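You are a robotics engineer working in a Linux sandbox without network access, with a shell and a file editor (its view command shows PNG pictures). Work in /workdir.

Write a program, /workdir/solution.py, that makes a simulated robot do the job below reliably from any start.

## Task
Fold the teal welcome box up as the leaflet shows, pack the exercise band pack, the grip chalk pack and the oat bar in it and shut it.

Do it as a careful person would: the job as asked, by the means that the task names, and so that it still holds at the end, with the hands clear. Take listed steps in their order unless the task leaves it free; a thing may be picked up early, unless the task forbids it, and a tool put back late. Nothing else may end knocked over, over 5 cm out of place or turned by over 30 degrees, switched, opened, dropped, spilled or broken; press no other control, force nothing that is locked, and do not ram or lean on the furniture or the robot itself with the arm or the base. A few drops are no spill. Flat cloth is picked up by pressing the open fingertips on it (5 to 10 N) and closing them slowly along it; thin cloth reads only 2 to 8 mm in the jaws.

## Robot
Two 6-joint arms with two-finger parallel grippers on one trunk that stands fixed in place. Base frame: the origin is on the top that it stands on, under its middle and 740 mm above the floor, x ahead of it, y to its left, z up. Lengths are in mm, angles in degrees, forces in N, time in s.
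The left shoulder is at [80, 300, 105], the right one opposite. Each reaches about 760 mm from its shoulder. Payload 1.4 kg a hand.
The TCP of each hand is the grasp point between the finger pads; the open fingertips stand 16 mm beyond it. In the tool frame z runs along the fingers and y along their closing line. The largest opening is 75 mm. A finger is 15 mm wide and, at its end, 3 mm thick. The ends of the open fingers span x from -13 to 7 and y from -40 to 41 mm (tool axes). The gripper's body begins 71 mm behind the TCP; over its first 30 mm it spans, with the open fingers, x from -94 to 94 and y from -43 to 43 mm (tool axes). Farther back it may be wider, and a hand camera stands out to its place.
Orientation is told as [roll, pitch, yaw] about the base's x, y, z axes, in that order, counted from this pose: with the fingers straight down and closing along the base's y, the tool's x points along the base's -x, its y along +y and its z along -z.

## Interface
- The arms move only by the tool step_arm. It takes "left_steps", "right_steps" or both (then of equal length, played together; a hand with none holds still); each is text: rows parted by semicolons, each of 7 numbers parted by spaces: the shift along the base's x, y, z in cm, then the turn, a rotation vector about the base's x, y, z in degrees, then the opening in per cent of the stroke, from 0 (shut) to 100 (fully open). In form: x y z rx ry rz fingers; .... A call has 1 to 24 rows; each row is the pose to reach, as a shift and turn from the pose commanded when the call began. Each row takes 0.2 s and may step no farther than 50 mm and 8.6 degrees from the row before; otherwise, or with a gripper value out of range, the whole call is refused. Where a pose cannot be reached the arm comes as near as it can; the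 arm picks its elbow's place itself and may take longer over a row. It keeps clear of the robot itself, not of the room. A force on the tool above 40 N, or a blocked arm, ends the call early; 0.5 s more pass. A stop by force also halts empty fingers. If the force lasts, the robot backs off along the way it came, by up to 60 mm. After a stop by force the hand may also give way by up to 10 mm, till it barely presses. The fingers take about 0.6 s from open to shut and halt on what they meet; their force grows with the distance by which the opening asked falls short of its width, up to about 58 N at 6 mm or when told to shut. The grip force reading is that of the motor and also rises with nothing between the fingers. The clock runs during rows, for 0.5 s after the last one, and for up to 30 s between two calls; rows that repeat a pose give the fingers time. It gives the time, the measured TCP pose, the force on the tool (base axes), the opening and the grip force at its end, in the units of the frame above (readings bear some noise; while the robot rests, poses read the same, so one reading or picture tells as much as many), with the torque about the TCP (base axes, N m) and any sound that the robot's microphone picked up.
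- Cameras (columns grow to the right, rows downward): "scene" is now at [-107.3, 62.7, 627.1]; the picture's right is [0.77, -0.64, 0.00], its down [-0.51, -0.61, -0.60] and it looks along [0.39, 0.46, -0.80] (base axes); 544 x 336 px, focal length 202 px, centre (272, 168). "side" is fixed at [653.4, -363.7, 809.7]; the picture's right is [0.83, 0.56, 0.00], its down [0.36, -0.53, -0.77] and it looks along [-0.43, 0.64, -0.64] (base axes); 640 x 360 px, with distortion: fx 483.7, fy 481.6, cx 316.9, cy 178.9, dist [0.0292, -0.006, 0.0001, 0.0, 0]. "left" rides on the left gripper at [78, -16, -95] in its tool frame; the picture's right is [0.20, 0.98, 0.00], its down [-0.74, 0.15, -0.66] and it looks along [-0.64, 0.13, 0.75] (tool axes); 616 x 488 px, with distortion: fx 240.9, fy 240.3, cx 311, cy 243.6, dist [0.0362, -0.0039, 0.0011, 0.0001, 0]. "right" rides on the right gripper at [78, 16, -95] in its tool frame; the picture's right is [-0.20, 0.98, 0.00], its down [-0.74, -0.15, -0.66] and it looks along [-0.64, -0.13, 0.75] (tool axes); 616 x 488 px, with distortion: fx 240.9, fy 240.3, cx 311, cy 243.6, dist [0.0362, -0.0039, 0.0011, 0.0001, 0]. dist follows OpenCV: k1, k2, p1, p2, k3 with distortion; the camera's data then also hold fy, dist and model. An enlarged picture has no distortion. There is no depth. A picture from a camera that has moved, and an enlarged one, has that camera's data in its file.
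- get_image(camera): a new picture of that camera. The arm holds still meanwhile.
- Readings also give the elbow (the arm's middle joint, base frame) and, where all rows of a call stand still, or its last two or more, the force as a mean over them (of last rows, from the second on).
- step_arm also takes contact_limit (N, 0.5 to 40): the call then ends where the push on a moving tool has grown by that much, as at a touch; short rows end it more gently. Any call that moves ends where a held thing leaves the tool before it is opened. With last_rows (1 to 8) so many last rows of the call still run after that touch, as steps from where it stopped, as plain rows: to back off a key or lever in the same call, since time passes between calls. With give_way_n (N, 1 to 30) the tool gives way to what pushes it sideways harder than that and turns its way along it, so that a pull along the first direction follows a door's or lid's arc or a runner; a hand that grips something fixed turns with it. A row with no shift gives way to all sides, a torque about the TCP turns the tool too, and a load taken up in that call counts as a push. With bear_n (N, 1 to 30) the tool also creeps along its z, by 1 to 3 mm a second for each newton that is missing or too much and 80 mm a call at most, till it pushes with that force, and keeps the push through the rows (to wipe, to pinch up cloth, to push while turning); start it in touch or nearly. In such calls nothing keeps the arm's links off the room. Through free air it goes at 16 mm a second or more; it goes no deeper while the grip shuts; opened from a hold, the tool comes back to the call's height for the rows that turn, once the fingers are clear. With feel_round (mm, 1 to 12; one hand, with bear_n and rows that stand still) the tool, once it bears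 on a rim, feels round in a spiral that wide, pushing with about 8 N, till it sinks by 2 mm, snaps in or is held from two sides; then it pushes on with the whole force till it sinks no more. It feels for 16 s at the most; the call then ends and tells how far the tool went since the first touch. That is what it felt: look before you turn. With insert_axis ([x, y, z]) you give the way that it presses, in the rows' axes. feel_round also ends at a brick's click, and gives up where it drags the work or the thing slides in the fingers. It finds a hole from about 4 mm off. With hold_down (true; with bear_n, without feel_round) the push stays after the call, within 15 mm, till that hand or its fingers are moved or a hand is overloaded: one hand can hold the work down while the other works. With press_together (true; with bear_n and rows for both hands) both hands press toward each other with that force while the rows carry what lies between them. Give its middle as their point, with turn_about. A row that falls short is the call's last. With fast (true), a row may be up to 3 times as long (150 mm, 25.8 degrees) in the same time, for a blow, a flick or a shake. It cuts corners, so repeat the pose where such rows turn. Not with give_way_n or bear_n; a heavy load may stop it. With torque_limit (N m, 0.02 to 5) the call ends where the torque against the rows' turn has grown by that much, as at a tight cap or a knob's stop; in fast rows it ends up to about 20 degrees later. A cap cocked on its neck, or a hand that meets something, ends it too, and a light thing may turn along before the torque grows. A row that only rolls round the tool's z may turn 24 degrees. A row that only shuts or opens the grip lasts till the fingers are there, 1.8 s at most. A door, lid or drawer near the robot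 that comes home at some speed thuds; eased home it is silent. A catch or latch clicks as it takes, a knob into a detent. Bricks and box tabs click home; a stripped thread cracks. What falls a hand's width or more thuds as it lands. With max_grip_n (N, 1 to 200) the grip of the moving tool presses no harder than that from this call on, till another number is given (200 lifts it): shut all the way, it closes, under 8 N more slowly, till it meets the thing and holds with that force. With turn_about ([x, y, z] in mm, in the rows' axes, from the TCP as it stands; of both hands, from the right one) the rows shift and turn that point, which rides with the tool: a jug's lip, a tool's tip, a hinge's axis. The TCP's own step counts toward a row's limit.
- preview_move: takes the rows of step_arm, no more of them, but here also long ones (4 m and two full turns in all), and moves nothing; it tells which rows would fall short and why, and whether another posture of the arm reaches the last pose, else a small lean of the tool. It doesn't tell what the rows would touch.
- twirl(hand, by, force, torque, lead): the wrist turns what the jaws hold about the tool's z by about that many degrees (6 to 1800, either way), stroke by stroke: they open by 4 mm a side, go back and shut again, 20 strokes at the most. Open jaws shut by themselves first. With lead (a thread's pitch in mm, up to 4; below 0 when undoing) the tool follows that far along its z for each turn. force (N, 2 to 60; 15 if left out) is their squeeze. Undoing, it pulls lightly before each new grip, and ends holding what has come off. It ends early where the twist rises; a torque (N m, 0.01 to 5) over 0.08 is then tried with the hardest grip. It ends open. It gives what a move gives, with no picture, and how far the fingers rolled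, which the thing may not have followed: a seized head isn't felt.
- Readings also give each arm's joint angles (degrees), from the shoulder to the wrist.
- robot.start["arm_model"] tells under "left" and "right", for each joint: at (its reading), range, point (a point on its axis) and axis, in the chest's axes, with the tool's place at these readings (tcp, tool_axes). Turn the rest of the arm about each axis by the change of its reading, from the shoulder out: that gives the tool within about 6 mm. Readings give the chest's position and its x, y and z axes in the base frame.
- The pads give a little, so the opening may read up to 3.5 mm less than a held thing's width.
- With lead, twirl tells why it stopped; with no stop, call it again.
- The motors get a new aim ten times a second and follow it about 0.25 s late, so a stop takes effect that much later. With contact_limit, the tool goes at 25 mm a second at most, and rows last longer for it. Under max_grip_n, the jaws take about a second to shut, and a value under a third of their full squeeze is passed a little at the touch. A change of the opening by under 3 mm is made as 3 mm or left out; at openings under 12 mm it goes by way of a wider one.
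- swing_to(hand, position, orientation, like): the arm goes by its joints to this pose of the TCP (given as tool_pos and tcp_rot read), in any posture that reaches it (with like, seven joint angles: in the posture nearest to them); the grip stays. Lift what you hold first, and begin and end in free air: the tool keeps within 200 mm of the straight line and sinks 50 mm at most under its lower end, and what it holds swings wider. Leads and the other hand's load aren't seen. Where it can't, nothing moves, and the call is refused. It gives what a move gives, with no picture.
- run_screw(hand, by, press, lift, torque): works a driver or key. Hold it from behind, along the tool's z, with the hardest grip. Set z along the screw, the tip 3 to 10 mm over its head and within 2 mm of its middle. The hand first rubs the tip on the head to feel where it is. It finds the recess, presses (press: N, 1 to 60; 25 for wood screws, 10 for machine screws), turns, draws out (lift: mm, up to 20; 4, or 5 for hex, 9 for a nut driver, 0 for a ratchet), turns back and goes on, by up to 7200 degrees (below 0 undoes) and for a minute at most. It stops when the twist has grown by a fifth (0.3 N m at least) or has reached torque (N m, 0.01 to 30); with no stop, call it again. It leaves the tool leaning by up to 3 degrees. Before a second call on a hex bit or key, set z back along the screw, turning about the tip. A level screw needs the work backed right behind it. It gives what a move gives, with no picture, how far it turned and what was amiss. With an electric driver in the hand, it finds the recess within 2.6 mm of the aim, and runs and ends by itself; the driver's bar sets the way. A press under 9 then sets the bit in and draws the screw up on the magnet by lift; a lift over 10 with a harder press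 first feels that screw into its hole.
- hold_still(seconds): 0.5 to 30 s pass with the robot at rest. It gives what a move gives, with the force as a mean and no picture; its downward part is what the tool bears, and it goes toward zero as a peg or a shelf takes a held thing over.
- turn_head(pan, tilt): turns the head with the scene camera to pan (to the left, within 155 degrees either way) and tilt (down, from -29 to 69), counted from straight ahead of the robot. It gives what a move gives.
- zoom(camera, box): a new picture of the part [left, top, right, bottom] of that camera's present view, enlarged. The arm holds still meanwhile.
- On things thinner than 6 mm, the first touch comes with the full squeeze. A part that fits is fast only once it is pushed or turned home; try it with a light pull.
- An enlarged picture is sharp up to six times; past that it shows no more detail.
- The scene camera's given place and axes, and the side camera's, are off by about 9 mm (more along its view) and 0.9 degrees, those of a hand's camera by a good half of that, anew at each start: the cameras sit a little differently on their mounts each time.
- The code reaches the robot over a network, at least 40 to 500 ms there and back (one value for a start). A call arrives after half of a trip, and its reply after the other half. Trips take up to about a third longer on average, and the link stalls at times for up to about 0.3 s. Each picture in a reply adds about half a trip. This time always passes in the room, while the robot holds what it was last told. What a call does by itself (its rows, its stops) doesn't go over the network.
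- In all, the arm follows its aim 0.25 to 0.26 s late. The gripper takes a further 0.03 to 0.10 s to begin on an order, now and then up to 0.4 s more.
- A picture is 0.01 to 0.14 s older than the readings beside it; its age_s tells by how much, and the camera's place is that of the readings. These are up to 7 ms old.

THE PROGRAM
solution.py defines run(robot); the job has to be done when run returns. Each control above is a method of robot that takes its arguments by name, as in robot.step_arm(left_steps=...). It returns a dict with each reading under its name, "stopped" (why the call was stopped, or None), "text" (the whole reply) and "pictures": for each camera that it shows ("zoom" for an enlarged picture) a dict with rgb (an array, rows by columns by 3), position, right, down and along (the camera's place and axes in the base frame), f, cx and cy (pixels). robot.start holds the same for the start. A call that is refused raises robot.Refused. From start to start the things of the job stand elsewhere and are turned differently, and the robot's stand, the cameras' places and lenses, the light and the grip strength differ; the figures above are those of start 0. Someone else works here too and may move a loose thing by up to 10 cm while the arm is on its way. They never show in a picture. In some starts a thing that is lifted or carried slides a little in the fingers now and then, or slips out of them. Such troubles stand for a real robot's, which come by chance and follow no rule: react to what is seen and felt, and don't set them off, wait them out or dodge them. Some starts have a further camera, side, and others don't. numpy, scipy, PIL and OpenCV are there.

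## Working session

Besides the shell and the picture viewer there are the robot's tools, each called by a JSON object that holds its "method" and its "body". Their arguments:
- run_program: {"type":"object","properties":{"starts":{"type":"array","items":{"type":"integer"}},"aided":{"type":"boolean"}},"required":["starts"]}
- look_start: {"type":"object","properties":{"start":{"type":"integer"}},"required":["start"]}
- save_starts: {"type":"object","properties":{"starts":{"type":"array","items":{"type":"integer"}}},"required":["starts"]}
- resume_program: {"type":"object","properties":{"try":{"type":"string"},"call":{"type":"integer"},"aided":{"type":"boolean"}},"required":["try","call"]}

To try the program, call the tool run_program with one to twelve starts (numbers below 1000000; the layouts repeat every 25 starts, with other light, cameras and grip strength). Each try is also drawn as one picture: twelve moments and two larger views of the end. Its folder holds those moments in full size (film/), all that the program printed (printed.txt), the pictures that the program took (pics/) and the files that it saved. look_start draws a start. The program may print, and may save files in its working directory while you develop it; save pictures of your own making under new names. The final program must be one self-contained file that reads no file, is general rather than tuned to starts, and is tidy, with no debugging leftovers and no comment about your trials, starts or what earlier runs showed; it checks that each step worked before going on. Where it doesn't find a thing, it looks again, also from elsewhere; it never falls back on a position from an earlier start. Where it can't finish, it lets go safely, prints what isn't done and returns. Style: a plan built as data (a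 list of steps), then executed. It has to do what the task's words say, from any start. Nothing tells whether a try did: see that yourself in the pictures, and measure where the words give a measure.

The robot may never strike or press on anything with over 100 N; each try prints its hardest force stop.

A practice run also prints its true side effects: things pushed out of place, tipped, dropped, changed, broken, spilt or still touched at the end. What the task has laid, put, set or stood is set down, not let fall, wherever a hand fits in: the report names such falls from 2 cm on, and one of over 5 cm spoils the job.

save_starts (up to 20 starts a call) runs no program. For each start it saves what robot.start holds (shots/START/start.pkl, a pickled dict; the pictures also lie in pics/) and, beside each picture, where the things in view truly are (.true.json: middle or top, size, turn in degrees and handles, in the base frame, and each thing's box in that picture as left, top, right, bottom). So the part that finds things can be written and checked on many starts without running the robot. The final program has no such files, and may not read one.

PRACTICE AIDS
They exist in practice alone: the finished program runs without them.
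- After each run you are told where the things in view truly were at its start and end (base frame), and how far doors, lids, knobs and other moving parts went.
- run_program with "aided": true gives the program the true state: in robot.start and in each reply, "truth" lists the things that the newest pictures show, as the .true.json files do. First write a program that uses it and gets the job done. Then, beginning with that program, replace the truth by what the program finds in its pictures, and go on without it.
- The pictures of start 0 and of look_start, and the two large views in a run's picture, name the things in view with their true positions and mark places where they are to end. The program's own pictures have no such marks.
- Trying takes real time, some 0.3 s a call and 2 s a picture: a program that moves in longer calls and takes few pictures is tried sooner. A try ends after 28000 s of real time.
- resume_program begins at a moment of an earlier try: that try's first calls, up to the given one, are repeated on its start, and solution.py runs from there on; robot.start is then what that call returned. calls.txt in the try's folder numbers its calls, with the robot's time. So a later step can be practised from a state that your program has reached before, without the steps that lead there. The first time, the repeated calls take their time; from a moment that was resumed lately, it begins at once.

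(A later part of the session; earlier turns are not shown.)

```bash
cd /workdir && cat src/i_job.py && cat src/e_act.py && cat exp/inject.py exp/inject2.py
```

```text
# ------------------------------------------------------------------ the plan

def either(*creases, angles):
    """Guesses in which each crease takes each of the angles."""
    return [dict(zip(creases, values)) for values in product(angles, repeat=len(creases))]


def side_guesses(hand):
    """The states of a side: rolled home, sprung open, half rolled, raised and flat."""
    return [{hand + " wall": wall, hand + " top": top, hand + " inner": inner}
            for wall, top, inner in ((90, 85, 95), (52, 51, 60), (50, 45, 35), (50, 40, 15), (48, 0, 0), (25, 0, 0), (0, 0, 0))]


LID_GUESSES = [{"lid": lid, "tuck": tuck} for lid, tuck in ((90, 90), (78, 98), (65, 104), (50, 75), (48, 55), (30, 68), (10, 65), (2, 48))]


class Job(Closer):
    """The steps. Each one looks whether it has worked, and can be begun again from where it failed."""

    again = 0         # how often the present step has failed
    taken = None      # the pack that was last taken toward the box

    def attempt(self, what, action, *args):
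        for k in range(ATTEMPTS):
            self.again = k
            try:
                action(self, *args)
                return True
            except (Trouble, self.robot.Refused, ValueError, cv2.error) as trouble:
                print(f"Could not {what}: {trouble}.")
                failed(self)
                self.back_off()
        return False

    def back_off(self):
        """Let go of everything, the hand that presses least first, and park both hands."""
        for hand in sorted(HANDS, key=lambda h: np.linalg.norm(self.arms[h].push)):
            arm = self.arms[hand]
            with suppress(Trouble, self.robot.Refused):
                if hand == "left" and self.holds():
                    self.set_down()
                if self.box_room(hand, arm.q, arm.grip) < 40:
                    self.release(hand, max(36, self.gap(hand)) if self.gap(hand) > 1 else 0, 65)
            with suppress(Trouble, self.robot.Refused):
                self.park(hand)
        self.load = None

    def require(self, least, *creases):
        for name in creases:
            if self.folds.get(name, 0) < least:
                raise Trouble(f"the {name} is not folded far enough")

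    def clear_view(self):
        self.play(free=True, left=self.arms["left"].line([(vec(240, 420, 110), rot_z(30) @ DOWN)]),
                  right=self.arms["right"].line([(vec(250, -330, 85), rot_z(60) @ DOWN)]))

    def measure(self, hand):
        self.views = [view for view in self.views if view[0] != hand]
        self.lay_out(70, (15, 30, 10))
        self.survey(hand)
        self.park(hand)
        self.find_blank()
        self.adjust()
        print(hand, len(self.views), 'moved', self.places[-1] - self.places[-2], self.arms[hand].err, self.robot.angles())
        if (np.abs(self.places[-1] - self.places[-2]) > (1.5, 1.5, 0.4)).any():
            raise Trouble("the flat box moved while it was measured")

    def see_walls(self):
        self.observe({"front": 10, "back": 10, "lid": 8, "tuck": 5}, either("front", "back", angles=(75, 40, 0)))

    def stand_walls(self):
        self.leeway = 25
        if self.folds:
            self.see_walls()
        if max(self.folds.values(), default=0) < 20:
            self.lay_out(40, (5, 14, 5))
        elif self.folds["front"] > 40 > self.folds["back"]:
            self.bring_box(40, 36, -90, (5, 14, 3))
        if self.folds.get("back", 0) < 25:
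            self.pin("right", vec(5, -10, 3), mirrored(pointing(180, 45, 180), -1), 20)
        else:
            self.pin("right", vec(10, 10, 3), pointing(-90, 30, -90), 20)
        if self.folds.get("front", 0) < 40:
            self.lift_front()
            self.observe({"front": 10}, either("front", angles=(60, 30, 0)))
            self.require(40, "front")
        self.bend_wall("front", "left")
        P, A = self.felt("left"), self.wall_way("front", 135)[1]
        self.move("left", (P, A, 0, vec(4, 0, -6)))
        self.unpin("right")
        self.move("left", (P, A, 0, vec(4, 0, -11)))
        if self.folds.get("back", 0) < 40:
            self.lift_lid()
            self.observe({"back": 10, "lid": 5, "tuck": 3}, either("back", angles=(60, 30, 0)))
            self.require(40, "back")
        self.bend_wall("back", "right")
        self.dwell(25)
        self.let_up(left="front", right="back")
        self.park(*HANDS)
        self.see_walls()
        self.require(66, "front", "back")

    def bring_box(self, inside, y=0, yaw=0, within=(10, 20, 7)):
        """Bring the box's middle so far inside the table's edge. At yaw 0 its front wall faces the robot."""
        goal = vec(self.edge - inside, y, yaw)
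        for _ in range(5):
            self.observe({"front": 5, "back": 5, "lid": 3, "tuck": 3}, place=(15, 15, 6))
            if (np.abs(wrap(self.box - goal)) < within).all():
                return
            self.carry(goal)
        raise Trouble("the box does not come into place")

    def see_ears(self, hand):
        ears = [f"{hand} {wall} ear" for wall in ("back", "front")]
        self.observe({"front": 4, "back": 4, **dict.fromkeys(ears, 12)}, either(*ears, angles=(90, 60, 30, 0)))
        angle = ear_angle(self.close_up(self.to_base(0, 0, 30), 270), self.box, self.folds, hand)
        self.folds[ears[1]] = angle or min(self.folds[ears[1]], 30)
        print('  ear',angle,self.robot.angles())
        return ears

    def fold_ears(self, hand):
        if self.again:
            self.see_ears(hand)
        self.bring_box(67)
        self.pin(other(hand), vec(0, 30, 3), pointing(-90, 28, -90), 18)
        for wall in ("back", "front"):
            if self.folds.get(f"{hand} {wall} ear", 0) < 82:
                self.observe({"front": 4, "back": 4})
                self.fold_ear(wall, hand)
        self.park(hand)
        self.unpin(other(hand))
        self.park(other(hand))
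        self.require(82, *self.see_ears(hand))

    def see_side(self, hand):
        self.observe({"front": 4, "back": 4, "lid": 3, hand + " wall": 6, hand + " top": 8, hand + " inner": 8}, side_guesses(hand))

    def roll_over(self, hand):
        """Roll a side over its ears, while the other hand holds the box and stands a leaning wall upright."""
        mate = other(hand)
        leans, curl = self.folds.get(mate + " wall", 0) < 80, sum(self.folds.get(f"{hand} {part}", 0) for part in ("top", "inner"))
        if leans and curl > 35:
            self.hold_back(mate)
        else:
            self.hold_front(mate)
            self.set_front(mate, 0, 6)
        self.observe({"front": 3, "back": 3})
        if curl > 35:
            return self.regain_side(hand, curl)
        self.raise_side(hand)
        self.roll_half(hand)
        if not leans:
            return self.roll_home(hand)
        self.ease_side(hand)
        self.release(mate)
        self.folds.update({"front": 83, hand + " wall": 80, hand + " top": 66, hand + " inner": 22})
        self.observe({"front": 4, "back": 4, "lid": 3})
        self.hold_back(mate)
        return self.roll_home(hand, wall=74)

    def close_side(self, hand):
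        if self.again:
            self.see_side(hand)
        if self.folds.get(hand + " wall", 0) < 80:
            self.heard = ""
            self.bring_box(67)
            self.roll_over(hand)
            self.seat_side(hand)
            self.release(other(hand), 46, 70)
        elif not self.clicked():
            self.seat_side(hand)
        self.park(*HANDS)
        self.see_side(hand)
        self.require(80, hand + " wall")
        self.press_side(hand)
        self.park(hand)
        if not self.clicked():
            raise Trouble("the side wall's tabs did not click home")

    def make_room(self):
        """Slide the box away from where a lost pack may lie against it."""
        if self.box[1] > -55:
            self.park("left")
            self.carry(vec(self.edge - 90, -80, 0))
            self.observe(place=(15, 15, 6))

    def put_in(self, name):
        floor = 3 + sum(PACKS[n][0][2] for n in list(PACKS)[:list(PACKS).index(name)])
        self.observe()
        middle = self.see_packed(name, floor)[0] if self.taken == name else None
        if middle is None:
            if self.taken == name:
                self.make_room()
            offset = self.pick(name)
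            self.taken = name
            print(items(self))
            self.bring_pack(name)
        else:
            offset = self.regrip(name, middle, floor)
        self.stow(floor, offset)
        middle, flat = self.see_packed(name, floor)
        if middle is None or not flat and self.again < 4:
            raise Trouble(f"the {name} does not lie flat in the box")

    def see_flaps(self, *creases):
        self.observe({"lid": 4, "tuck": 4, **dict.fromkeys(creases, 12)}, either(*creases, angles=(95, 50, 0)), at=(30, 0, 90))

    def fold_lid_wing(self, hand):
        if self.again:
            self.see_flaps(hand + " wing")
        self.park(*HANDS)
        self.bring_box(90)
        self.hold_tuck(other(hand))
        self.observe(at=(30, 0, 90))
        self.fold_wing(hand)
        self.park(hand)
        self.release(other(hand), 44, 50)
        self.park(other(hand))
        self.see_flaps(hand + " wing")
        self.require(88, hand + " wing")

    def fold_tuck(self):
        if self.again:
            self.see_flaps("tuck")
        self.hold_tuck("left")
        self.crease_tuck("left")
        self.park("left")
        self.observe({"lid": 4, "tuck": 12}, either("tuck", angles=(48, 25, 0)), at=(30, 0, 90))
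        self.require(38, "tuck")

    def see_lid(self):
        """Look at the lid from the side, where any gap shows."""
        self.use("left")
        self.go_to("left", vec(-15, 140, 130), leaning(0, 52, 90), 75)
        if not self.match(self.hand_view("left"), self.box, {"box": (8, 8, 3), "lid": 8, "tuck": 8}, LID_GUESSES):
            self.observe({"lid": 8, "tuck": 8}, LID_GUESSES, at=(0, 0, 60))
            raise Trouble("the lid is not to be seen from the side")
        self.park("left")

    def shut_lid(self):
        if self.again:
            self.see_lid()
        x, _, z = on_panel("tuck", self.folds, 268, 0, 1.5)
        if x < -56 or z > 60:
            self.shut("left")
        else:
            self.press_lid("left")
        self.park("right")
        self.see_lid()
        self.require(83, "lid")
        self.require(80, "tuck")


ATTEMPTS = 8
PLAN = [("clear the view", Job.clear_view),
        *[(f"measure the {h} arm on the flat box", Job.measure, h) for h in HANDS],
        ("stand the front and back walls up", Job.stand_walls),
        *[(f"fold the {h} ears in", Job.fold_ears, h) for h in HANDS],
        *[(f"roll the {h} wall over", Job.close_side, h) for h in HANDS],
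        ("draw the box nearer", Job.bring_box, 90),
        *[(f"pack the {name}", Job.put_in, name) for name in PACKS],
        *[(f"fold the {h} wing in", Job.fold_lid_wing, h) for h in HANDS],
        ("fold the tuck in", Job.fold_tuck),
        ("shut the lid", Job.shut_lid)]


def run(robot):
    job = Job(robot)
    for k, step in enumerate(PLAN):
        if not job.attempt(*step):
            print("Not done: " + "; ".join(what for what, *_ in PLAN[k:]) + ".")
            return
    print("The box is folded, packed and shut.")


# ------------------------------------------------------------------- motions

def press_spots():
    """Points of the flat blank that lie well inside its outline."""
    whole = cv2.morphologyEx(np.max(list(MASKS.values()), 0), cv2.MORPH_CLOSE, np.ones((15, 15)))
    inside = cv2.distanceTransform(whole, cv2.DIST_L2, 5) / 2
    return [vec(x, y) for x in range(-80, 250, 20) for y in range(-180, 181, 20) if inside[2 * y + 600, 2 * x + 600] > 22]


PRESS_SPOTS = press_spots()


def mirrored(A, side):
    """Tool axes as given, or for side -1 their mirror image."""
    return vec(1, side, 1)[:, None] * A * vec(1, side, 1)


class Hands(Eyes):
    """The basic motions."""

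    side = 1

    def go(self, hand, p, R, grip=None):
        q, miss = self.arms[hand].reach(p, R)
        if miss > 8:
            raise Trouble(f"the {hand} arm does not reach {np.round(p)}")
        self.swing(hand, q, grip)

    def keyed(self, P, A, gap=None, push=(0, 0, 0)):
        """A pose for line, from a key in box axes. While side is -1, keys stand for their mirror image."""
        mirror, B = vec(1, self.side, 1), rot_z(self.box[2])
        return self.to_base(P * mirror), B @ mirrored(A, self.side), None if gap is None else gap / 0.75, B @ (push * mirror)

    def felt(self, hand):
        """Where the fingertips are, in the axes of keyed."""
        return rot_z(-self.box[2]) @ (self.arms[hand].tip()[0] - [*self.box[:2], 0]) * [1, self.side, 1]

    def move(self, hand, *keys, step=20, **options):
        """Go along straight lines through keys: fingertips, axes and, if given, gap and push."""
        return self.play(**{hand: self.arms[hand].line([self.keyed(*key) for key in keys], step)}, **options)

    def go_to(self, hand, *key):
        self.go(hand, *self.keyed(*key)[:3])

    def park(self, *hands):
        for h in hands:
            self.go(h, vec(230, 335 * SIGN[h], 70), mirrored(pointing(-90, 0, 0), SIGN[h]))
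            if np.abs(self.arms[h].q - self.arms[h].aim).max() > 1.2:
                print('ANCHOR',h,self.arms[h].q - self.arms[h].aim)
                self.anchor(h)

    def use(self, hand):
        """Take keys as meant for the left hand, and mirror them for the right."""
        self.side = SIGN[hand]

    def shove(self, goal):
        """Press the flat blank with both hands and slide it to goal (x, y, yaw), if two good spots to press are found."""
        def spot(point, t, z=0):
            x, y, yaw = self.box + (goal - self.box) * t
            return rot_z(yaw) @ vec(*point, 0) + [x, y, z]

        def fits(hand, point):
            ways = [spot(point, t) for t in np.linspace(0, 1, 5)]
            return all(125 < x < self.edge - 33 and np.hypot(x - 60, y - 300 * SIGN[hand]) > 200 and -130 < y * SIGN[hand] < 400 for x, y, _ in ways)

        pairs = [(a, b) for a, b in product(*([p for p in PRESS_SPOTS if fits(h, p)] for h in HANDS))
                 if min((spot(a, t) - spot(b, t))[1] for t in (0, 1)) > 130 and np.linalg.norm(a - b) > 170]
        if not pairs:
            return False
        points = dict(zip(HANDS, max(pairs, key=lambda pair: np.linalg.norm(pair[0] - pair[1]))))
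        n = int(max(np.linalg.norm(spot(p, 1) - spot(p, 0)) for p in points.values()) / 14) + 1
        axes = {h: mirrored(pointing(-90, 14, 0), SIGN[h]) for h in HANDS}
        for h in HANDS:
            self.go(h, spot(points[h], 0, 35), axes[h], 0)
        self.play(**{h: self.arms[h].line([(spot(p, 0, 10), axes[h]), (spot(p, 0, 1), axes[h], 0, -6 * EZ)], 8) for h, p in points.items()})
        for k in range(0, n, 4):
            rows = {}
            for h, p in points.items():
                z, ts = self.arms[h].tip()[0][2], np.arange(k + 1, min(k + 4, n) + 1) / n
                rows[h] = self.arms[h].line([(spot(p, t, z), axes[h], 0, 4 * unit(spot(p, t) - spot(p, t - 0.01)) - 7 * EZ) for t in ts])
            if self.play(**rows):
                break
        self.play(**{h: self.arms[h].line([(p, axes[h]), (p + EZ * 50, axes[h])]) for h in HANDS for p in [self.arms[h].tip()[0]]})
        return True

    def lay_out(self, inside, within):
        """Slide the flat blank till it lies along the table's edge, with its middle so far inside of it."""
        for _ in range(12):
            self.find_blank()
            way = vec(self.edge - inside, 36, -90) - self.box
            way[2] = wrap(way[2])
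            print(self.box, self.edge, self.robot.angles()[:40])
            if (np.abs(way) < within).all():
                return
            if not any(self.shove(self.box + way * part) for part in (1.1, 1, 0.8, 0.6, 0.4, 0.2)):
                break
            self.park(*HANDS)
        raise Trouble("the flat box does not slide into place")
import sys
def caller(n):
    return sys._getframe(n).f_code.co_name
def once(name,wrapper,tag,when=lambda s,*a,**k:True):
    orig=getattr(Job,name); st={'done':False}
    def f(s,*a,**k):
        if st['done'] or not when(s,*a,**k): return orig(s,*a,**k)
        st['done']=True; LOG.append('INJ#%d %s'%(s.robot.n,tag)); print('INJECT',tag); return wrapper(orig,s,*a,**k)
    setattr(Job,name,f)
def after(orig,s,*a,**k):
    orig(s,*a,**k); raise Trouble('inj')
def inside(*names):
    f=sys._getframe(1); seen_=[]
    while f: seen_.append(f.f_code.co_name); f=f.f_back
    return all(n in seen_ for n in names)
def part(share,fail=False):
    def w(orig,s,hand,way,angles,*a,**k):
        orig(s,hand,way,angles[:max(1,int(len(angles)*share))],*a,**k)
        if fail: raise Trouble('inj')
    return w
def mid_roll(until):
    def w(orig,s,hand,start=92,wall=89):
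        s.use(hand)
        for p in np.linspace(start+2,until,12).reshape(-1,3):
            s.move(hand,*[(P,A,gap,2.5*ramp(a,170,130)*n) for a in p for P,A,n,gap in [s.roll_way(a,wall+(89-wall)*ramp(a,88,108))]])
        raise Trouble('inj')
    return w
def side_fault(hand,k):
    on=lambda s,h,*a,**kw: h==hand
    if k==0: once('raise_side',after,hand+' raised',on)
    if k==1: once('roll_half',after,hand+' half',on)
    if k==2: once('roll_home',mid_roll(125),hand+' roll125',on)
    if k==3: once('roll_home',mid_roll(155),hand+' roll155',on)
    if k==4: once('roll_home',after,hand+' home',on)
def shut_fault(k):
    n=[0]
    def nth(m):
        def when(s,*a,**kw):
            if not inside('shut'): return False
            n[0]+=1; return n[0]==m
        return when
    if k==0: once('sweep',part(1,True),'shut1',nth(1))
    if k==1: once('sweep',part(0.7,True),'shut2half',nth(2))
    if k==2: once('sweep',part(1,True),'shut2',nth(2))
    if k==3: once('sweep',part(0.55),'shut3',nth(3))
def faults(i):
    if i%4==0: once('sweep',part(0.4,True),'front low',lambda *a,**k:inside('lift_front'))
    if i%4==1: once('sweep',part(0.4,True),'back low',lambda *a,**k:inside('lift_lid'))
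    if i%4==2: once('bend_wall',after,'back bent',lambda s,w,h:w=='back')
    if i%3==0: once('fold_ear',lambda o,s,w,h:o(s,w,h,until=115,seconds=1),'left back ear',lambda s,w,h:(w,h)==('back','left'))
    if i%3==1: once('fold_ear',lambda o,s,w,h:o(s,w,h,until=115,seconds=1),'right front ear',lambda s,w,h:(w,h)==('front','right'))
    side_fault('left',i%6); side_fault('right',i//2)
    if i%3==0: once('fold_wing',lambda o,s,h:o(s,h,until=125,seconds=1),'left wing',lambda s,h:h=='left')
    if i%3==1: once('fold_wing',lambda o,s,h:o(s,h,until=100,seconds=1),'right wing',lambda s,h:h=='right')
    if i%3==2: once('crease_tuck',after,'tuck')
    shut_fault(i%4)
def run(robot):
    faults(here()[1]%12)
    devrun(robot)
def mid_roll(until):
    def w(orig,s,hand,start=92,wall=89,hug=0):
        s.use(hand)
        for p in np.linspace(start+2,until,12).reshape(-1,3):
            s.move(hand,*[(P,A,gap,2.5*ramp(a,170,130)*n) for a in p for P,A,n,gap in [s.roll_way(a,wall+(89-wall)*ramp(a,88,108))]])
        raise Trouble('inj')
    return w
def faults(i):
    n=[0]
    if i%4==0: once('sweep',part(0.6),'back short',lambda s,h,*a,**k:inside('bend_wall') and h=='right')
    if i%4==1: once('sweep',part(0.4),'back low',lambda *a,**k:inside('lift_lid'))
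    if i%4==2: once('bend_wall',after,'back bent',lambda s,w,h:w=='back')
    if i%4==3: once('sweep',part(0.6),'front short',lambda s,h,*a,**k:inside('bend_wall') and h=='left')
    side=HANDS[i%2]
    once('fold_ear',lambda o,s,w,h:o(s,w,h,until=(115,135,70)[i%3],seconds=1),side+' front ear',lambda s,w,h:(w,h)==('front',side))
    for hand,u in zip(HANDS,((155,140),(140,155),(172,155),(155,172))[i%4]):
        once('roll_home',mid_roll(u),'%s roll%d'%(hand,u),lambda s,h,*a,hand=hand,**k:h==hand)
def run(robot):
    global ATTEMPTS
    ATTEMPTS=4
    faults(here()[1]%12)
    devrun(robot,last=7)
```

```bash
cd /workdir && cp old/final_071.py solution.py && cat src/dev.py && cat tools/s.sh && ls tools && ls runs/073_start53 && grep -n "INJECT\|Could not\|CHECKPOINT" runs/073_start53/printed.txt
```

```text
import pickle, os
np.set_printoptions(suppress=True, precision=1, linewidth=200)
class Spy:
    late=False; verbose=False
    def __init__(s,robot): s._r=robot; s.start=robot.start; s.Refused=robot.Refused; s.n=0; s.T={}; s.fresh=set(); s._up(robot.start)
    def _up(s,r):
        if r.get('truth'): s.fresh=set()
        for t in r.get('truth',[]):
            k=t['name'].replace('teal welcome box','').strip() or 'box'; s.T[k]=t; s.fresh.add(k)
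        if r.get('stopped'): print('STOP call',s.n,r['stopped'][:90])
        for l in r.get('text','').split('\n'):
            if any(w in l.lower() for w in ('click','thud','sound','heard','crack')): print('  SOUND',s.n,l[-160:]); continue
            if ':' not in l or not any(l.startswith(x) for x in ('clock','left_','right_','chest','head','left joints','right joints')):
                if l and l!='taken' and 'stops so far' not in l and 'stopped in row' not in l and 'times;' not in l and 'enlarged' not in l: print('  TEXT',s.n,l[:200])
        return r
    def __getattr__(s,name):
        def f(**kw):
            s.n+=1; return s._up(getattr(s._r,name)(**kw))
        return f
    def angles(s,skip=()):
        b=s.T.get('box')
        if not b: return ''
        return 'box %d,%d,%d y%d t%s '%(*b['centre'],wrap(b['yaw']+90),b.get('tilt'))+' '.join('%s=%.0f'%(''.join(w[0] for w in n.split())+('' if n in s.fresh else '?'),t['now']) for n,t in sorted(s.T.items()) if 'now' in t and abs(t['now'])>1.5 and not (s.late and not any(w in n for w in ('lid','tuck'))))
def show(b,tag,hands=HANDS):
    for h in hands:
        a=b.arms[h]; p,R=a.pose(); p1,R1=a.pose(a.aim); t=p+R[:,2]*TIP
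        print(tag,h[0],'#%d'%b.robot.n,'tip',t,'off',t-p1-R1[:,2]*TIP,'dq',a.q-a.aim,'F',np.array(b.reply[h+'_ft_force']),'gap',b.gap(h))
def save(b,name):
    r=b.robot; b.robot=None; rep=b.reply; b.reply={k:v for k,v in rep.items() if k!='pictures'}
    pickle.dump((b.__dict__|{'arms':{h:a.__dict__ for h,a in b.arms.items()}},r.n,r.T),open(name+'.pkl','wb')); b.robot=r; print('CHECKPOINT',name,'call',r.n)
def restore(cls,robot,path):
    d,n,T=pickle.load(open(path,'rb')); b=cls.__new__(cls); b.folds={}; b.edge=338; b.leeway=25; b.__dict__.update(d); arms={}
    for h,x in d['arms'].items(): arms[h]=Arm.__new__(Arm); arms[h].push=np.zeros(3); arms[h].__dict__.update(x); arms[h].err=arms[h].err[:18]
    b.arms=arms; b.robot=Spy(robot); b.robot.n=n; b.robot.T=T|b.robot.T; return b


def preview(b,h,poses):
    a=b.arms[h]; p0,R0=a.chain(a.told)[:2]
    t='; '.join(' '.join('%.3f'%v for v in (*(p-p0)/10,*rotvec(R@R0.T),a.grip)) for p,R in poses)
    b.robot.n+=1; return b.robot._r.preview_move(**{h+'_steps':t})['text']

def tipbox(b,h):
    p,R=b.arms[h].pose(); return rot_z(-b.box[2])@(p+R[:,2]*TIP-[*b.box[:2],0])
def look(b,tag,hands=(),at=(0,0,20),half=260):
    if Spy.verbose: b.close_up(b.to_base(*at),half)
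    print('   ',tag,'#%d'%b.robot.n,*['%s%s F%s g%.1f'%(h[0],b.felt(h),rot_z(-b.box[2])@np.array(b.reply[h+'_ft_force'])*[1,b.side,1],b.gap(h)) for h in hands],b.robot.angles() if Spy.verbose else '')

def seen(b,cam,box0,spread,guesses,balls,fits,scores):
    box,folds,agree,due=fits[np.argmax(scores)]; T={n:t for n,t in b.robot.T.items()}
    pickle.dump((cam,box0,b.folds,spread,guesses,balls,T,b.robot.fresh),open('obs%03d.pkl'%b.robot.n,'wb'))
    print('  seen #%d' % b.robot.n, box, '%d/%d'%(agree,due), ' '.join('%s=%.0f' % (''.join(w[0] for w in n.split()), folds[n]) for n in list(spread)[1:]), [int(s) for s in scores] if len(fits)>1 else '', '|', b.robot.angles())
def items(b): return ' '.join('%s%s %s y%d t%d'%(n[:5],'' if n in b.robot.fresh else '?',np.array(t['centre']),t['yaw'],t['tilt']) for n,t in b.robot.T.items() if n in PACKS)
def failed(b):
    import traceback
    print('   TB',' < '.join('%s:%d'%(f.name,f.lineno) for f in traceback.extract_tb(__import__('sys').exc_info()[2])[::-1])); b.close_up(b.to_base(0,0,30) if b.box is not None else vec(200,200,0),250); print('   ',b.robot.angles(),items(b)); LOG.append('retry#%d %s'%(b.robot.n,__import__('sys').exc_info()[1]))
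LOG=[]
def devrun(robot,first=0,last=99,path=None,verbose=(),prep=None):
    import traceback,time
    b=restore(Job,robot,'/workdir/runs/'+path) if path else Job(Spy(robot))
    if prep: prep(b)
    for k,step in list(enumerate(PLAN))[first:last+1]:
        Spy.verbose=k in verbose; print('STEP',k,step[0],'t=%d'%b.reply['clock'],'cpu=%d'%time.process_time())
        try: ok=b.attempt(*step)
        except Exception as e: print(traceback.format_exc()[-900:]); LOG.append('CRASH %r'%e); ok=False
        if not ok: LOG.append('FAILED %d %s'%(k,step[0])); save(b,'fail'); b.close_up(b.to_base(0,0,30),250); break
        save(b,'s%d'%k)
    print(' '*3000); print(' | '.join(LOG)); print(b.robot.angles(),items(b))
def here():
    run, start = os.path.basename(os.getcwd()).split('_start'); return int(run), int(start.split('_')[0])
#!/bin/bash
# s.sh run starts steps regex dropregex
python3 /workdir/tools/step.py "$1" "$2" "$3" "${4:-.}" 400 | sed -E "s/(${5:-lbe|lfe|rbe|rfe})\??=[0-9-]+( |$)//g; s/ t0//" | cut -c1-${6:-190}
dry.py
ed.py
edge.py
mont.py
off.py
pick.py
plan.py
rect.py
s.sh
step.py
truth.py
calls.txt
fail.pkl
film
film.png
obs141.pkl
obs159.pkl
obs170.pkl
obs171.pkl
obs178.pkl
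obs184.pkl
obs190.pkl
obs201.pkl
obs215.pkl
obs217.pkl
obs224.pkl
obs235.pkl
obs247.pkl
obs252.pkl
obs254.pkl
obs262.pkl
obs275.pkl
obs277.pkl
obs282.pkl
obs298.pkl
obs319.pkl
obs320.pkl
obs326.pkl
obs332.pkl
obs353.pkl
obs354.pkl
obs363.pkl
obs384.pkl
obs385.pkl
obs393.pkl
pics
printed.txt
s0.pkl
s1.pkl
s2.pkl
s3.pkl
s4.pkl
s5.pkl
solution.py
2:CHECKPOINT s0 call 1
8:CHECKPOINT s1 call 69
12:CHECKPOINT s2 call 111
30:INJECT back low
41:CHECKPOINT s3 call 170
60:CHECKPOINT s4 call 216
70:INJECT right front ear
76:Could not fold the right ears in: the right front ear is not folded far enough.
89:CHECKPOINT s5 call 276
106:INJECT left roll140
107:Could not roll the left wall over: inj.
128:Could not roll the left wall over: the side wall does not go home.
148:Could not roll the left wall over: the side wall does not go home.
168:Could not roll the left wall over: the side wall does not go home.
171:CHECKPOINT fail call 413
```

```bash
cd /workdir && cat src/d_cal.py
```

```text
# --------------------------------------------------------------- calibration

APEX = vec(4.5, 39, 16.8)
HEAD_SPREAD = vec(7, 7, 11, 0.6, 0.6, 0.6)
# How far back, up and outward a hand may go at the ends of a swing.
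LIFTS = [(0, 30, 0), (0, 60, 0), (0, 0, 60), (50, 30, 0), (0, 100, 0), (0, 60, 60), (70, 30, 70), (0, 100, 100), (0, 150, 0), (0, 150, 100)]
GAZES = [vec(250, 10, 20), vec(170, 250, 0), vec(200, -150, 0)]
SPANS = (45, 35, 25, 16, 10, 6, 4, 3, 3)


class Eyes(Body):
    """The cameras, and the errors of cameras and arms as measured on the flat blank."""

    def __init__(self, robot):
        super().__init__(robot)
        self.head_err = np.zeros(6)
        self.head = {k: v for k, v in robot.start["pictures"]["scene"].items() if k != "rgb"}
        self.head_size = vec(*robot.start["pictures"]["scene"]["rgb"].shape[1::-1])
        self.places = []      # (x, y, yaw) of the blank, each time it lay somewhere new
        self.views = []
        self.tips = {}        # for each hand, its camera and the pixels of its fingertips in several pictures
        self.edge = None      # the x of the table's far edge
        self.leeway = 40      # the room that a swing keeps
        self.box = None
        self.folds = {}       # the angle of each crease

    def head_camera(self, given, err=None):
        e, A = self.head_err if err is None else err, cam_axes(given)
        return given["position"] + A @ e[:3], A @ rot(e[3:])

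    def face(self, point):
        """Turn the head toward a point and return its whole picture."""
        d = point - vec(-120, 0, 620)
        self.note(self.robot.turn_head(pan=float(heading(d)), tilt=float(min(68, heading([np.hypot(*d[:2]), -d[2]])))))
        given = self.robot.get_image(camera="scene")["pictures"]["scene"]
        self.head = {k: v for k, v in given.items() if k != "rgb"}
        return placed(given, *self.head_camera(given))

    def close_up(self, point, half):
        """An enlarged head picture that reaches about half to each side of a point."""
        cam = placed(self.head, *self.head_camera(self.head))
        size = self.head_size * min(0.5, half * cam["f"] / ((point - cam["position"]) @ cam["along"]) / self.head_size[0])
        middle = np.clip(project(cam, point), size, self.head_size - size)
        given = self.robot.zoom(camera="scene", box=[int(v) for v in (*(middle - size), *(middle + size))])["pictures"]["zoom"]
        return dict(placed(given, *self.head_camera(given)), given={k: v for k, v in given.items() if k != "rgb"})

    def hand_view(self, hand, box=None):
        arm = self.arms[hand]
        if box is None:
            given = self.robot.get_image(camera=hand)["pictures"][hand]
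        else:
            given = self.robot.zoom(camera=hand, box=box)["pictures"]["zoom"]
        return placed(given, *arm.camera(way=arm.way))

    def see_tips(self, hand):
        """Measure where the open fingertips stand in the hand's own camera."""
        arm, lens = self.arms[hand], self.arms[hand].lens
        cam = placed(self.hand_view(hand, [int(lens["cx"] + d) if i % 2 == 0 else int(lens["cy"] + d)
                                           for i, d in enumerate((-125, -110, 125, 88))]), *arm.mount)
        found = [find_tip(cam, np.zeros(3), np.eye(3), side) for side in (1, -1)]
        if found[0] is not None and found[1] is not None and abs(np.linalg.norm(found[0] - found[1]) / cam["f"] - 0.575) < 0.08:
            del cam["rgb"]
            self.tips.setdefault(hand, (cam, []))[1].append(found)

    def add_view(self, source, cam, spread=(10, 10, 10, 3, 3, 3)):
        """Measure a camera's place against the flat blank and keep it for adjust."""
        start = in_box(cam, self.box)
        x, info, agree = fit_outline(cam, lambda x: shifted(start, x), spread, SPANS)
        if agree < 70:
            return False
        found = shifted(start, x)
        floor = np.diag(vec(0.5, 0.5, 0.5, 0.12, 0.12, 0.12) ** 2) * (0.05 if source == "scene" else 1)
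        weight = np.linalg.cholesky(np.linalg.inv(np.linalg.inv(info + 1e-3 * np.eye(6)) + floor)).T
        state = cam["given"] if source == "scene" else (self.arms[source].q, self.arms[source].way)
        self.views.append((source, state, len(self.places) - 1, found["position"], cam_axes(found), weight))
        return True

    def adjust(self):
        """Find the errors of head and arms, and the blank's places, that best explain all views."""
        n = len(ARM_SPREAD)
        spread = np.r_[HEAD_SPREAD, ARM_SPREAD, ARM_SPREAD]
        known = {}

        def split(x):
            e = x[:len(spread)] * spread
            return {"scene": e[:6], "left": e[6:6 + n], "right": e[6 + n:]}, x[len(spread):].reshape(-1, 3)

        def miss(x):
            errs, places = split(x)
            out = [x[:len(spread)]]
            for i, (source, state, k, p, A, weight) in enumerate(self.views):
                key = (i, errs[source].tobytes(), places[k].tobytes())
                if key not in known:
                    at, axes = (self.head_camera(state, errs[source]) if source == "scene"
                                else self.arms[source].camera(state[0], errs[source], state[1]))
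                    R = rot_z(-places[k][2])
                    turn = np.degrees(cv2.Rodrigues(R @ axes @ A.T)[0].ravel())
                    known[key] = weight @ np.r_[R @ (at - [*places[k][:2], 0]) - p, turn]
                out.append(known[key])
            for hand, (cam, found) in self.tips.items():
                e, (p, A) = errs[hand], self.arms[hand].mount
                seen = project(placed(cam, p + e[:3], rot(e[3:6]) @ A), [APEX, APEX * [1, -1, 1]])
                out.append(((seen - np.median(found, 0)) * 135 / cam["f"] / 0.3).ravel())
            return np.concatenate(out)

        x = np.r_[np.r_[self.head_err, self.arms["left"].err, self.arms["right"].err] / spread, np.ravel(self.places)]
        x = least_squares(miss, x, max_nfev=4).x
        errs, places = split(least_squares(miss, x, loss="soft_l1", f_scale=3, max_nfev=8).x)
        self.head_err, self.places, self.box = errs["scene"], list(places), places[-1].copy()
        for h in HANDS:
            self.arms[h].err = errs[h]

    def to_base(self, *P):
        """A point given in box axes."""
        return rot_z(self.box[2]) @ vec(*P).ravel() + [self.box[0], self.box[1], 0]

    def find_blank(self):
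        """Find the flat blank and the table's edge with the head camera, and take the blank as lying in a new place."""
        for point in GAZES:
            cam = self.face(point)
            box = search_blank(cam)
            if box is None:
                continue
            self.box = box
            self.places.append(box)
            if not self.add_view("scene", self.close_up(self.to_base(50, 0, 0), 330)):
                self.places.pop()
                continue
            self.adjust()
            self.edge = find_edge(placed(cam, *self.head_camera(self.head))) or self.edge
            if self.edge:
                return
        raise Trouble("the flat box and the table's edge are not to be seen")

    def match(self, cam, box, spread, guesses):
        """Fit the box to a picture from each guess at its angles, and take the best fit if it is good.

        The first guess is what is expected, and holds unless the picture speaks against it."""
        balls = np.vstack([part for arm in self.arms.values() for part in arm.spheres(arm.q)])
        fits = [fit_box(cam, box, {**self.folds, **guess}, spread, balls, SPANS[2:]) for guess in guesses]
        scores = [1.85 * agree - 0.85 * due - mismatch(cam, place, folds, balls) / 30 for place, folds, agree, due in fits]
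        scores[0] += 8
        place, folds, agree, due = fits[np.argmax(scores)]
        seen(self, cam, box, spread, guesses, balls, fits, scores)
        if agree < max(25, 0.45 * due):
            return False
        self.box, self.folds = place, folds
        return True

    def observe(self, spread=None, guesses=({},), place=(8, 8, 3), at=(30, 0, 25), half=270):
        """Measure the box's place, and the creases named in spread, with the head camera."""
        box = self.box
        for point in GAZES:
            if self.match(self.close_up(rot_z(box[2]) @ at + [*box[:2], 0], half), box, {"box": place, **(spread or {})}, guesses):
                return
            box = search_box(self.face(point), box, {**self.folds, **guesses[0]})
        raise Trouble("the box is not to be seen as it should be")

    def postures(self, hand, count):
        """A number of well spread postures of an arm from which its camera sees much of the flat blank."""
        arm, rng = self.arms[hand], np.random.default_rng(SIGN[hand] + 7)
        outline = FLAT_POINTS @ rot_z(self.box[2]).T + [*self.box[:2], 0]
        good = []
        for _ in range(4000):
            p = rng.uniform([170, -130, 60], [340, 190, 170]) * [1, SIGN[hand], 1]
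            R = pointing(rng.uniform(-190, 40) * SIGN[hand], rng.uniform(0, 62), rng.uniform(-180, 180))
            cam = placed(arm.lens, p + R @ arm.mount[0], R @ arm.mount[1])
            u, v = project(cam, outline).T
            if ((u > 0) & (u < 2 * cam["cx"]) & (v > 0) & (v < cam["cy"] + 15)).sum() < 130 or cam["position"][2] < 100:
                continue
            q, miss = arm.reach(p + R[:, 2] * TIP, R)
            if miss < 0.5 and np.minimum(q - arm.lo, arm.hi - q).min() > 3 and min(self.clearance(hand, q), self.box_room(hand, q, 100)) > 45:
                good.append(q)
            if len(good) >= 80:
                break
        chosen = good[:1]
        while len(chosen) < min(count, len(good)):
            chosen.append(max(good, key=lambda q: min(np.linalg.norm((q - c) * [1.5, 1.5, 1, 1.5, 1.5, 0.7]) for c in chosen)))
        return chosen

    def survey(self, hand, count=12):
        """Look at the flat blank, and at the fingertips, from many postures of one arm."""
        arm, chosen, taken = self.arms[hand], self.postures(hand, count), 0
        while chosen:
            q = chosen.pop(int(np.argmin([np.abs(c - arm.aim).max() for c in chosen])))
            if self.swing(hand, q, 100) is None and self.add_view(hand, self.hand_view(hand)):
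                taken += 1
                if len(self.tips.get(hand, ((), ()))[1]) < 5:
                    self.see_tips(hand)
                if taken == 3:
                    self.adjust()
        if taken < 7 or hand not in self.tips:
            raise Trouble(f"the {hand} hand's camera does not show the flat box and the fingertips")
        self.adjust()

    def limb_room(self, hand, q, box):
        """Room between a wrist and forearm at joints q and a box that stands at (x, y, yaw)."""
        own, limbs = self.arms[hand].spheres(q)
        return card_room((np.vstack([own[-2:], limbs[-4:]])[:, :3] - [*box[:2], 0]) @ rot_z(box[2]), self.folds) - 36

    def box_room(self, hand, q, grip):
        """Room between an arm at joints q and the box or the table."""
        p, R = self.arms[hand].tip(q)
        points = hand_points(hand, 0.75 * grip) @ R.T + p
        least = np.where(points[:, 0] < (self.edge or np.inf) + 8, points[:, 2], 99).min()
        if self.box is None:
            return least
        return min(least, card_room((points - [*self.box[:2], 0]) @ rot_z(self.box[2]), self.folds), self.limb_room(hand, q, self.box))

    def swing(self, hand, q, grip=None):
        """Go to joints q by the joints, arching the way as far as it takes to stay clear of the box and the robot."""
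        arm, ways = self.arms[hand], []
        grip = arm.grip if grip is None else grip
        ends = [(arm.tip(joints)[0], self.box_room(hand, joints, g) - 2) for joints, g in ((arm.aim, arm.grip), (q, grip))]
        tight = min(15, *(self.clearance(hand, joints) - 1 for joints in (q, arm.aim)))

        def spare(joints, g):
            wanted = min(self.leeway, *(max(free, min(12, free + np.linalg.norm(arm.tip(joints)[0] - p) / 4)) for p, free in ends))
            return min(self.box_room(hand, joints, g) - wanted, self.clearance(hand, joints) - tight)

        def routes():
            drawn = [np.r_[joints[0], 5, 100, 72, 90, joints[5]] for joints in (arm.aim, q)]
            tucked = (q + arm.aim) / 2
            tucked[1:5] = 25, 72, 80, 90
            lifts = [vec(-back, out * SIGN[hand], up) for back, up, out in LIFTS]
            raised = [[arm.solve(p + lift, R, joints, 40.0)[0] for joints in (arm.aim, q) for p, R in [arm.tip(joints)]] for lift in lifts]
            yield [arm.aim, q]
            for via, (first, last) in product(([], [tucked], drawn), raised):
                yield [arm.aim, first, *via, last, q]
            rng = np.random.default_rng(0)
            for _ in range(250):
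                via = np.clip((q + arm.aim) / 2 + rng.normal(0, [25, 20, 25, 25, 20, 30]), arm.lo, arm.hi)
                if spare(via, max(grip, arm.grip)) > 0:
                    yield [arm.aim, raised[rng.integers(len(lifts))][0], via, raised[rng.integers(len(lifts))][1], q]

        for stations in routes():
            way = [row[0] for a, b in zip(stations, stations[1:]) for row in arm.arc(b, None, a)]
            rows = [(joints, arm.grip if k < len(way) // 2 else grip, np.zeros(3)) for k, joints in enumerate(way)]
            least = np.inf
            for k, (a, b) in enumerate(zip([arm.aim] + way, way)):
                wide = max(row[1] for row in rows[max(0, k - 3):k + 1])
                least = min(least, spare((a + b) / 2, wide), spare(b, wide))
                if ways and least < max(w[0] for w in ways):
                    break
            ways.append((least, rows))
            if least >= 0:
                break
        least, rows = max(ways, key=lambda way: way[0])
        if least < 0: print('  tight swing', hand, least, [e[1] for e in ends], tight)
        if least < -10:
            raise Trouble(f"the {hand} arm finds no free way")
        return self.play(free=True, **{hand: rows})
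```

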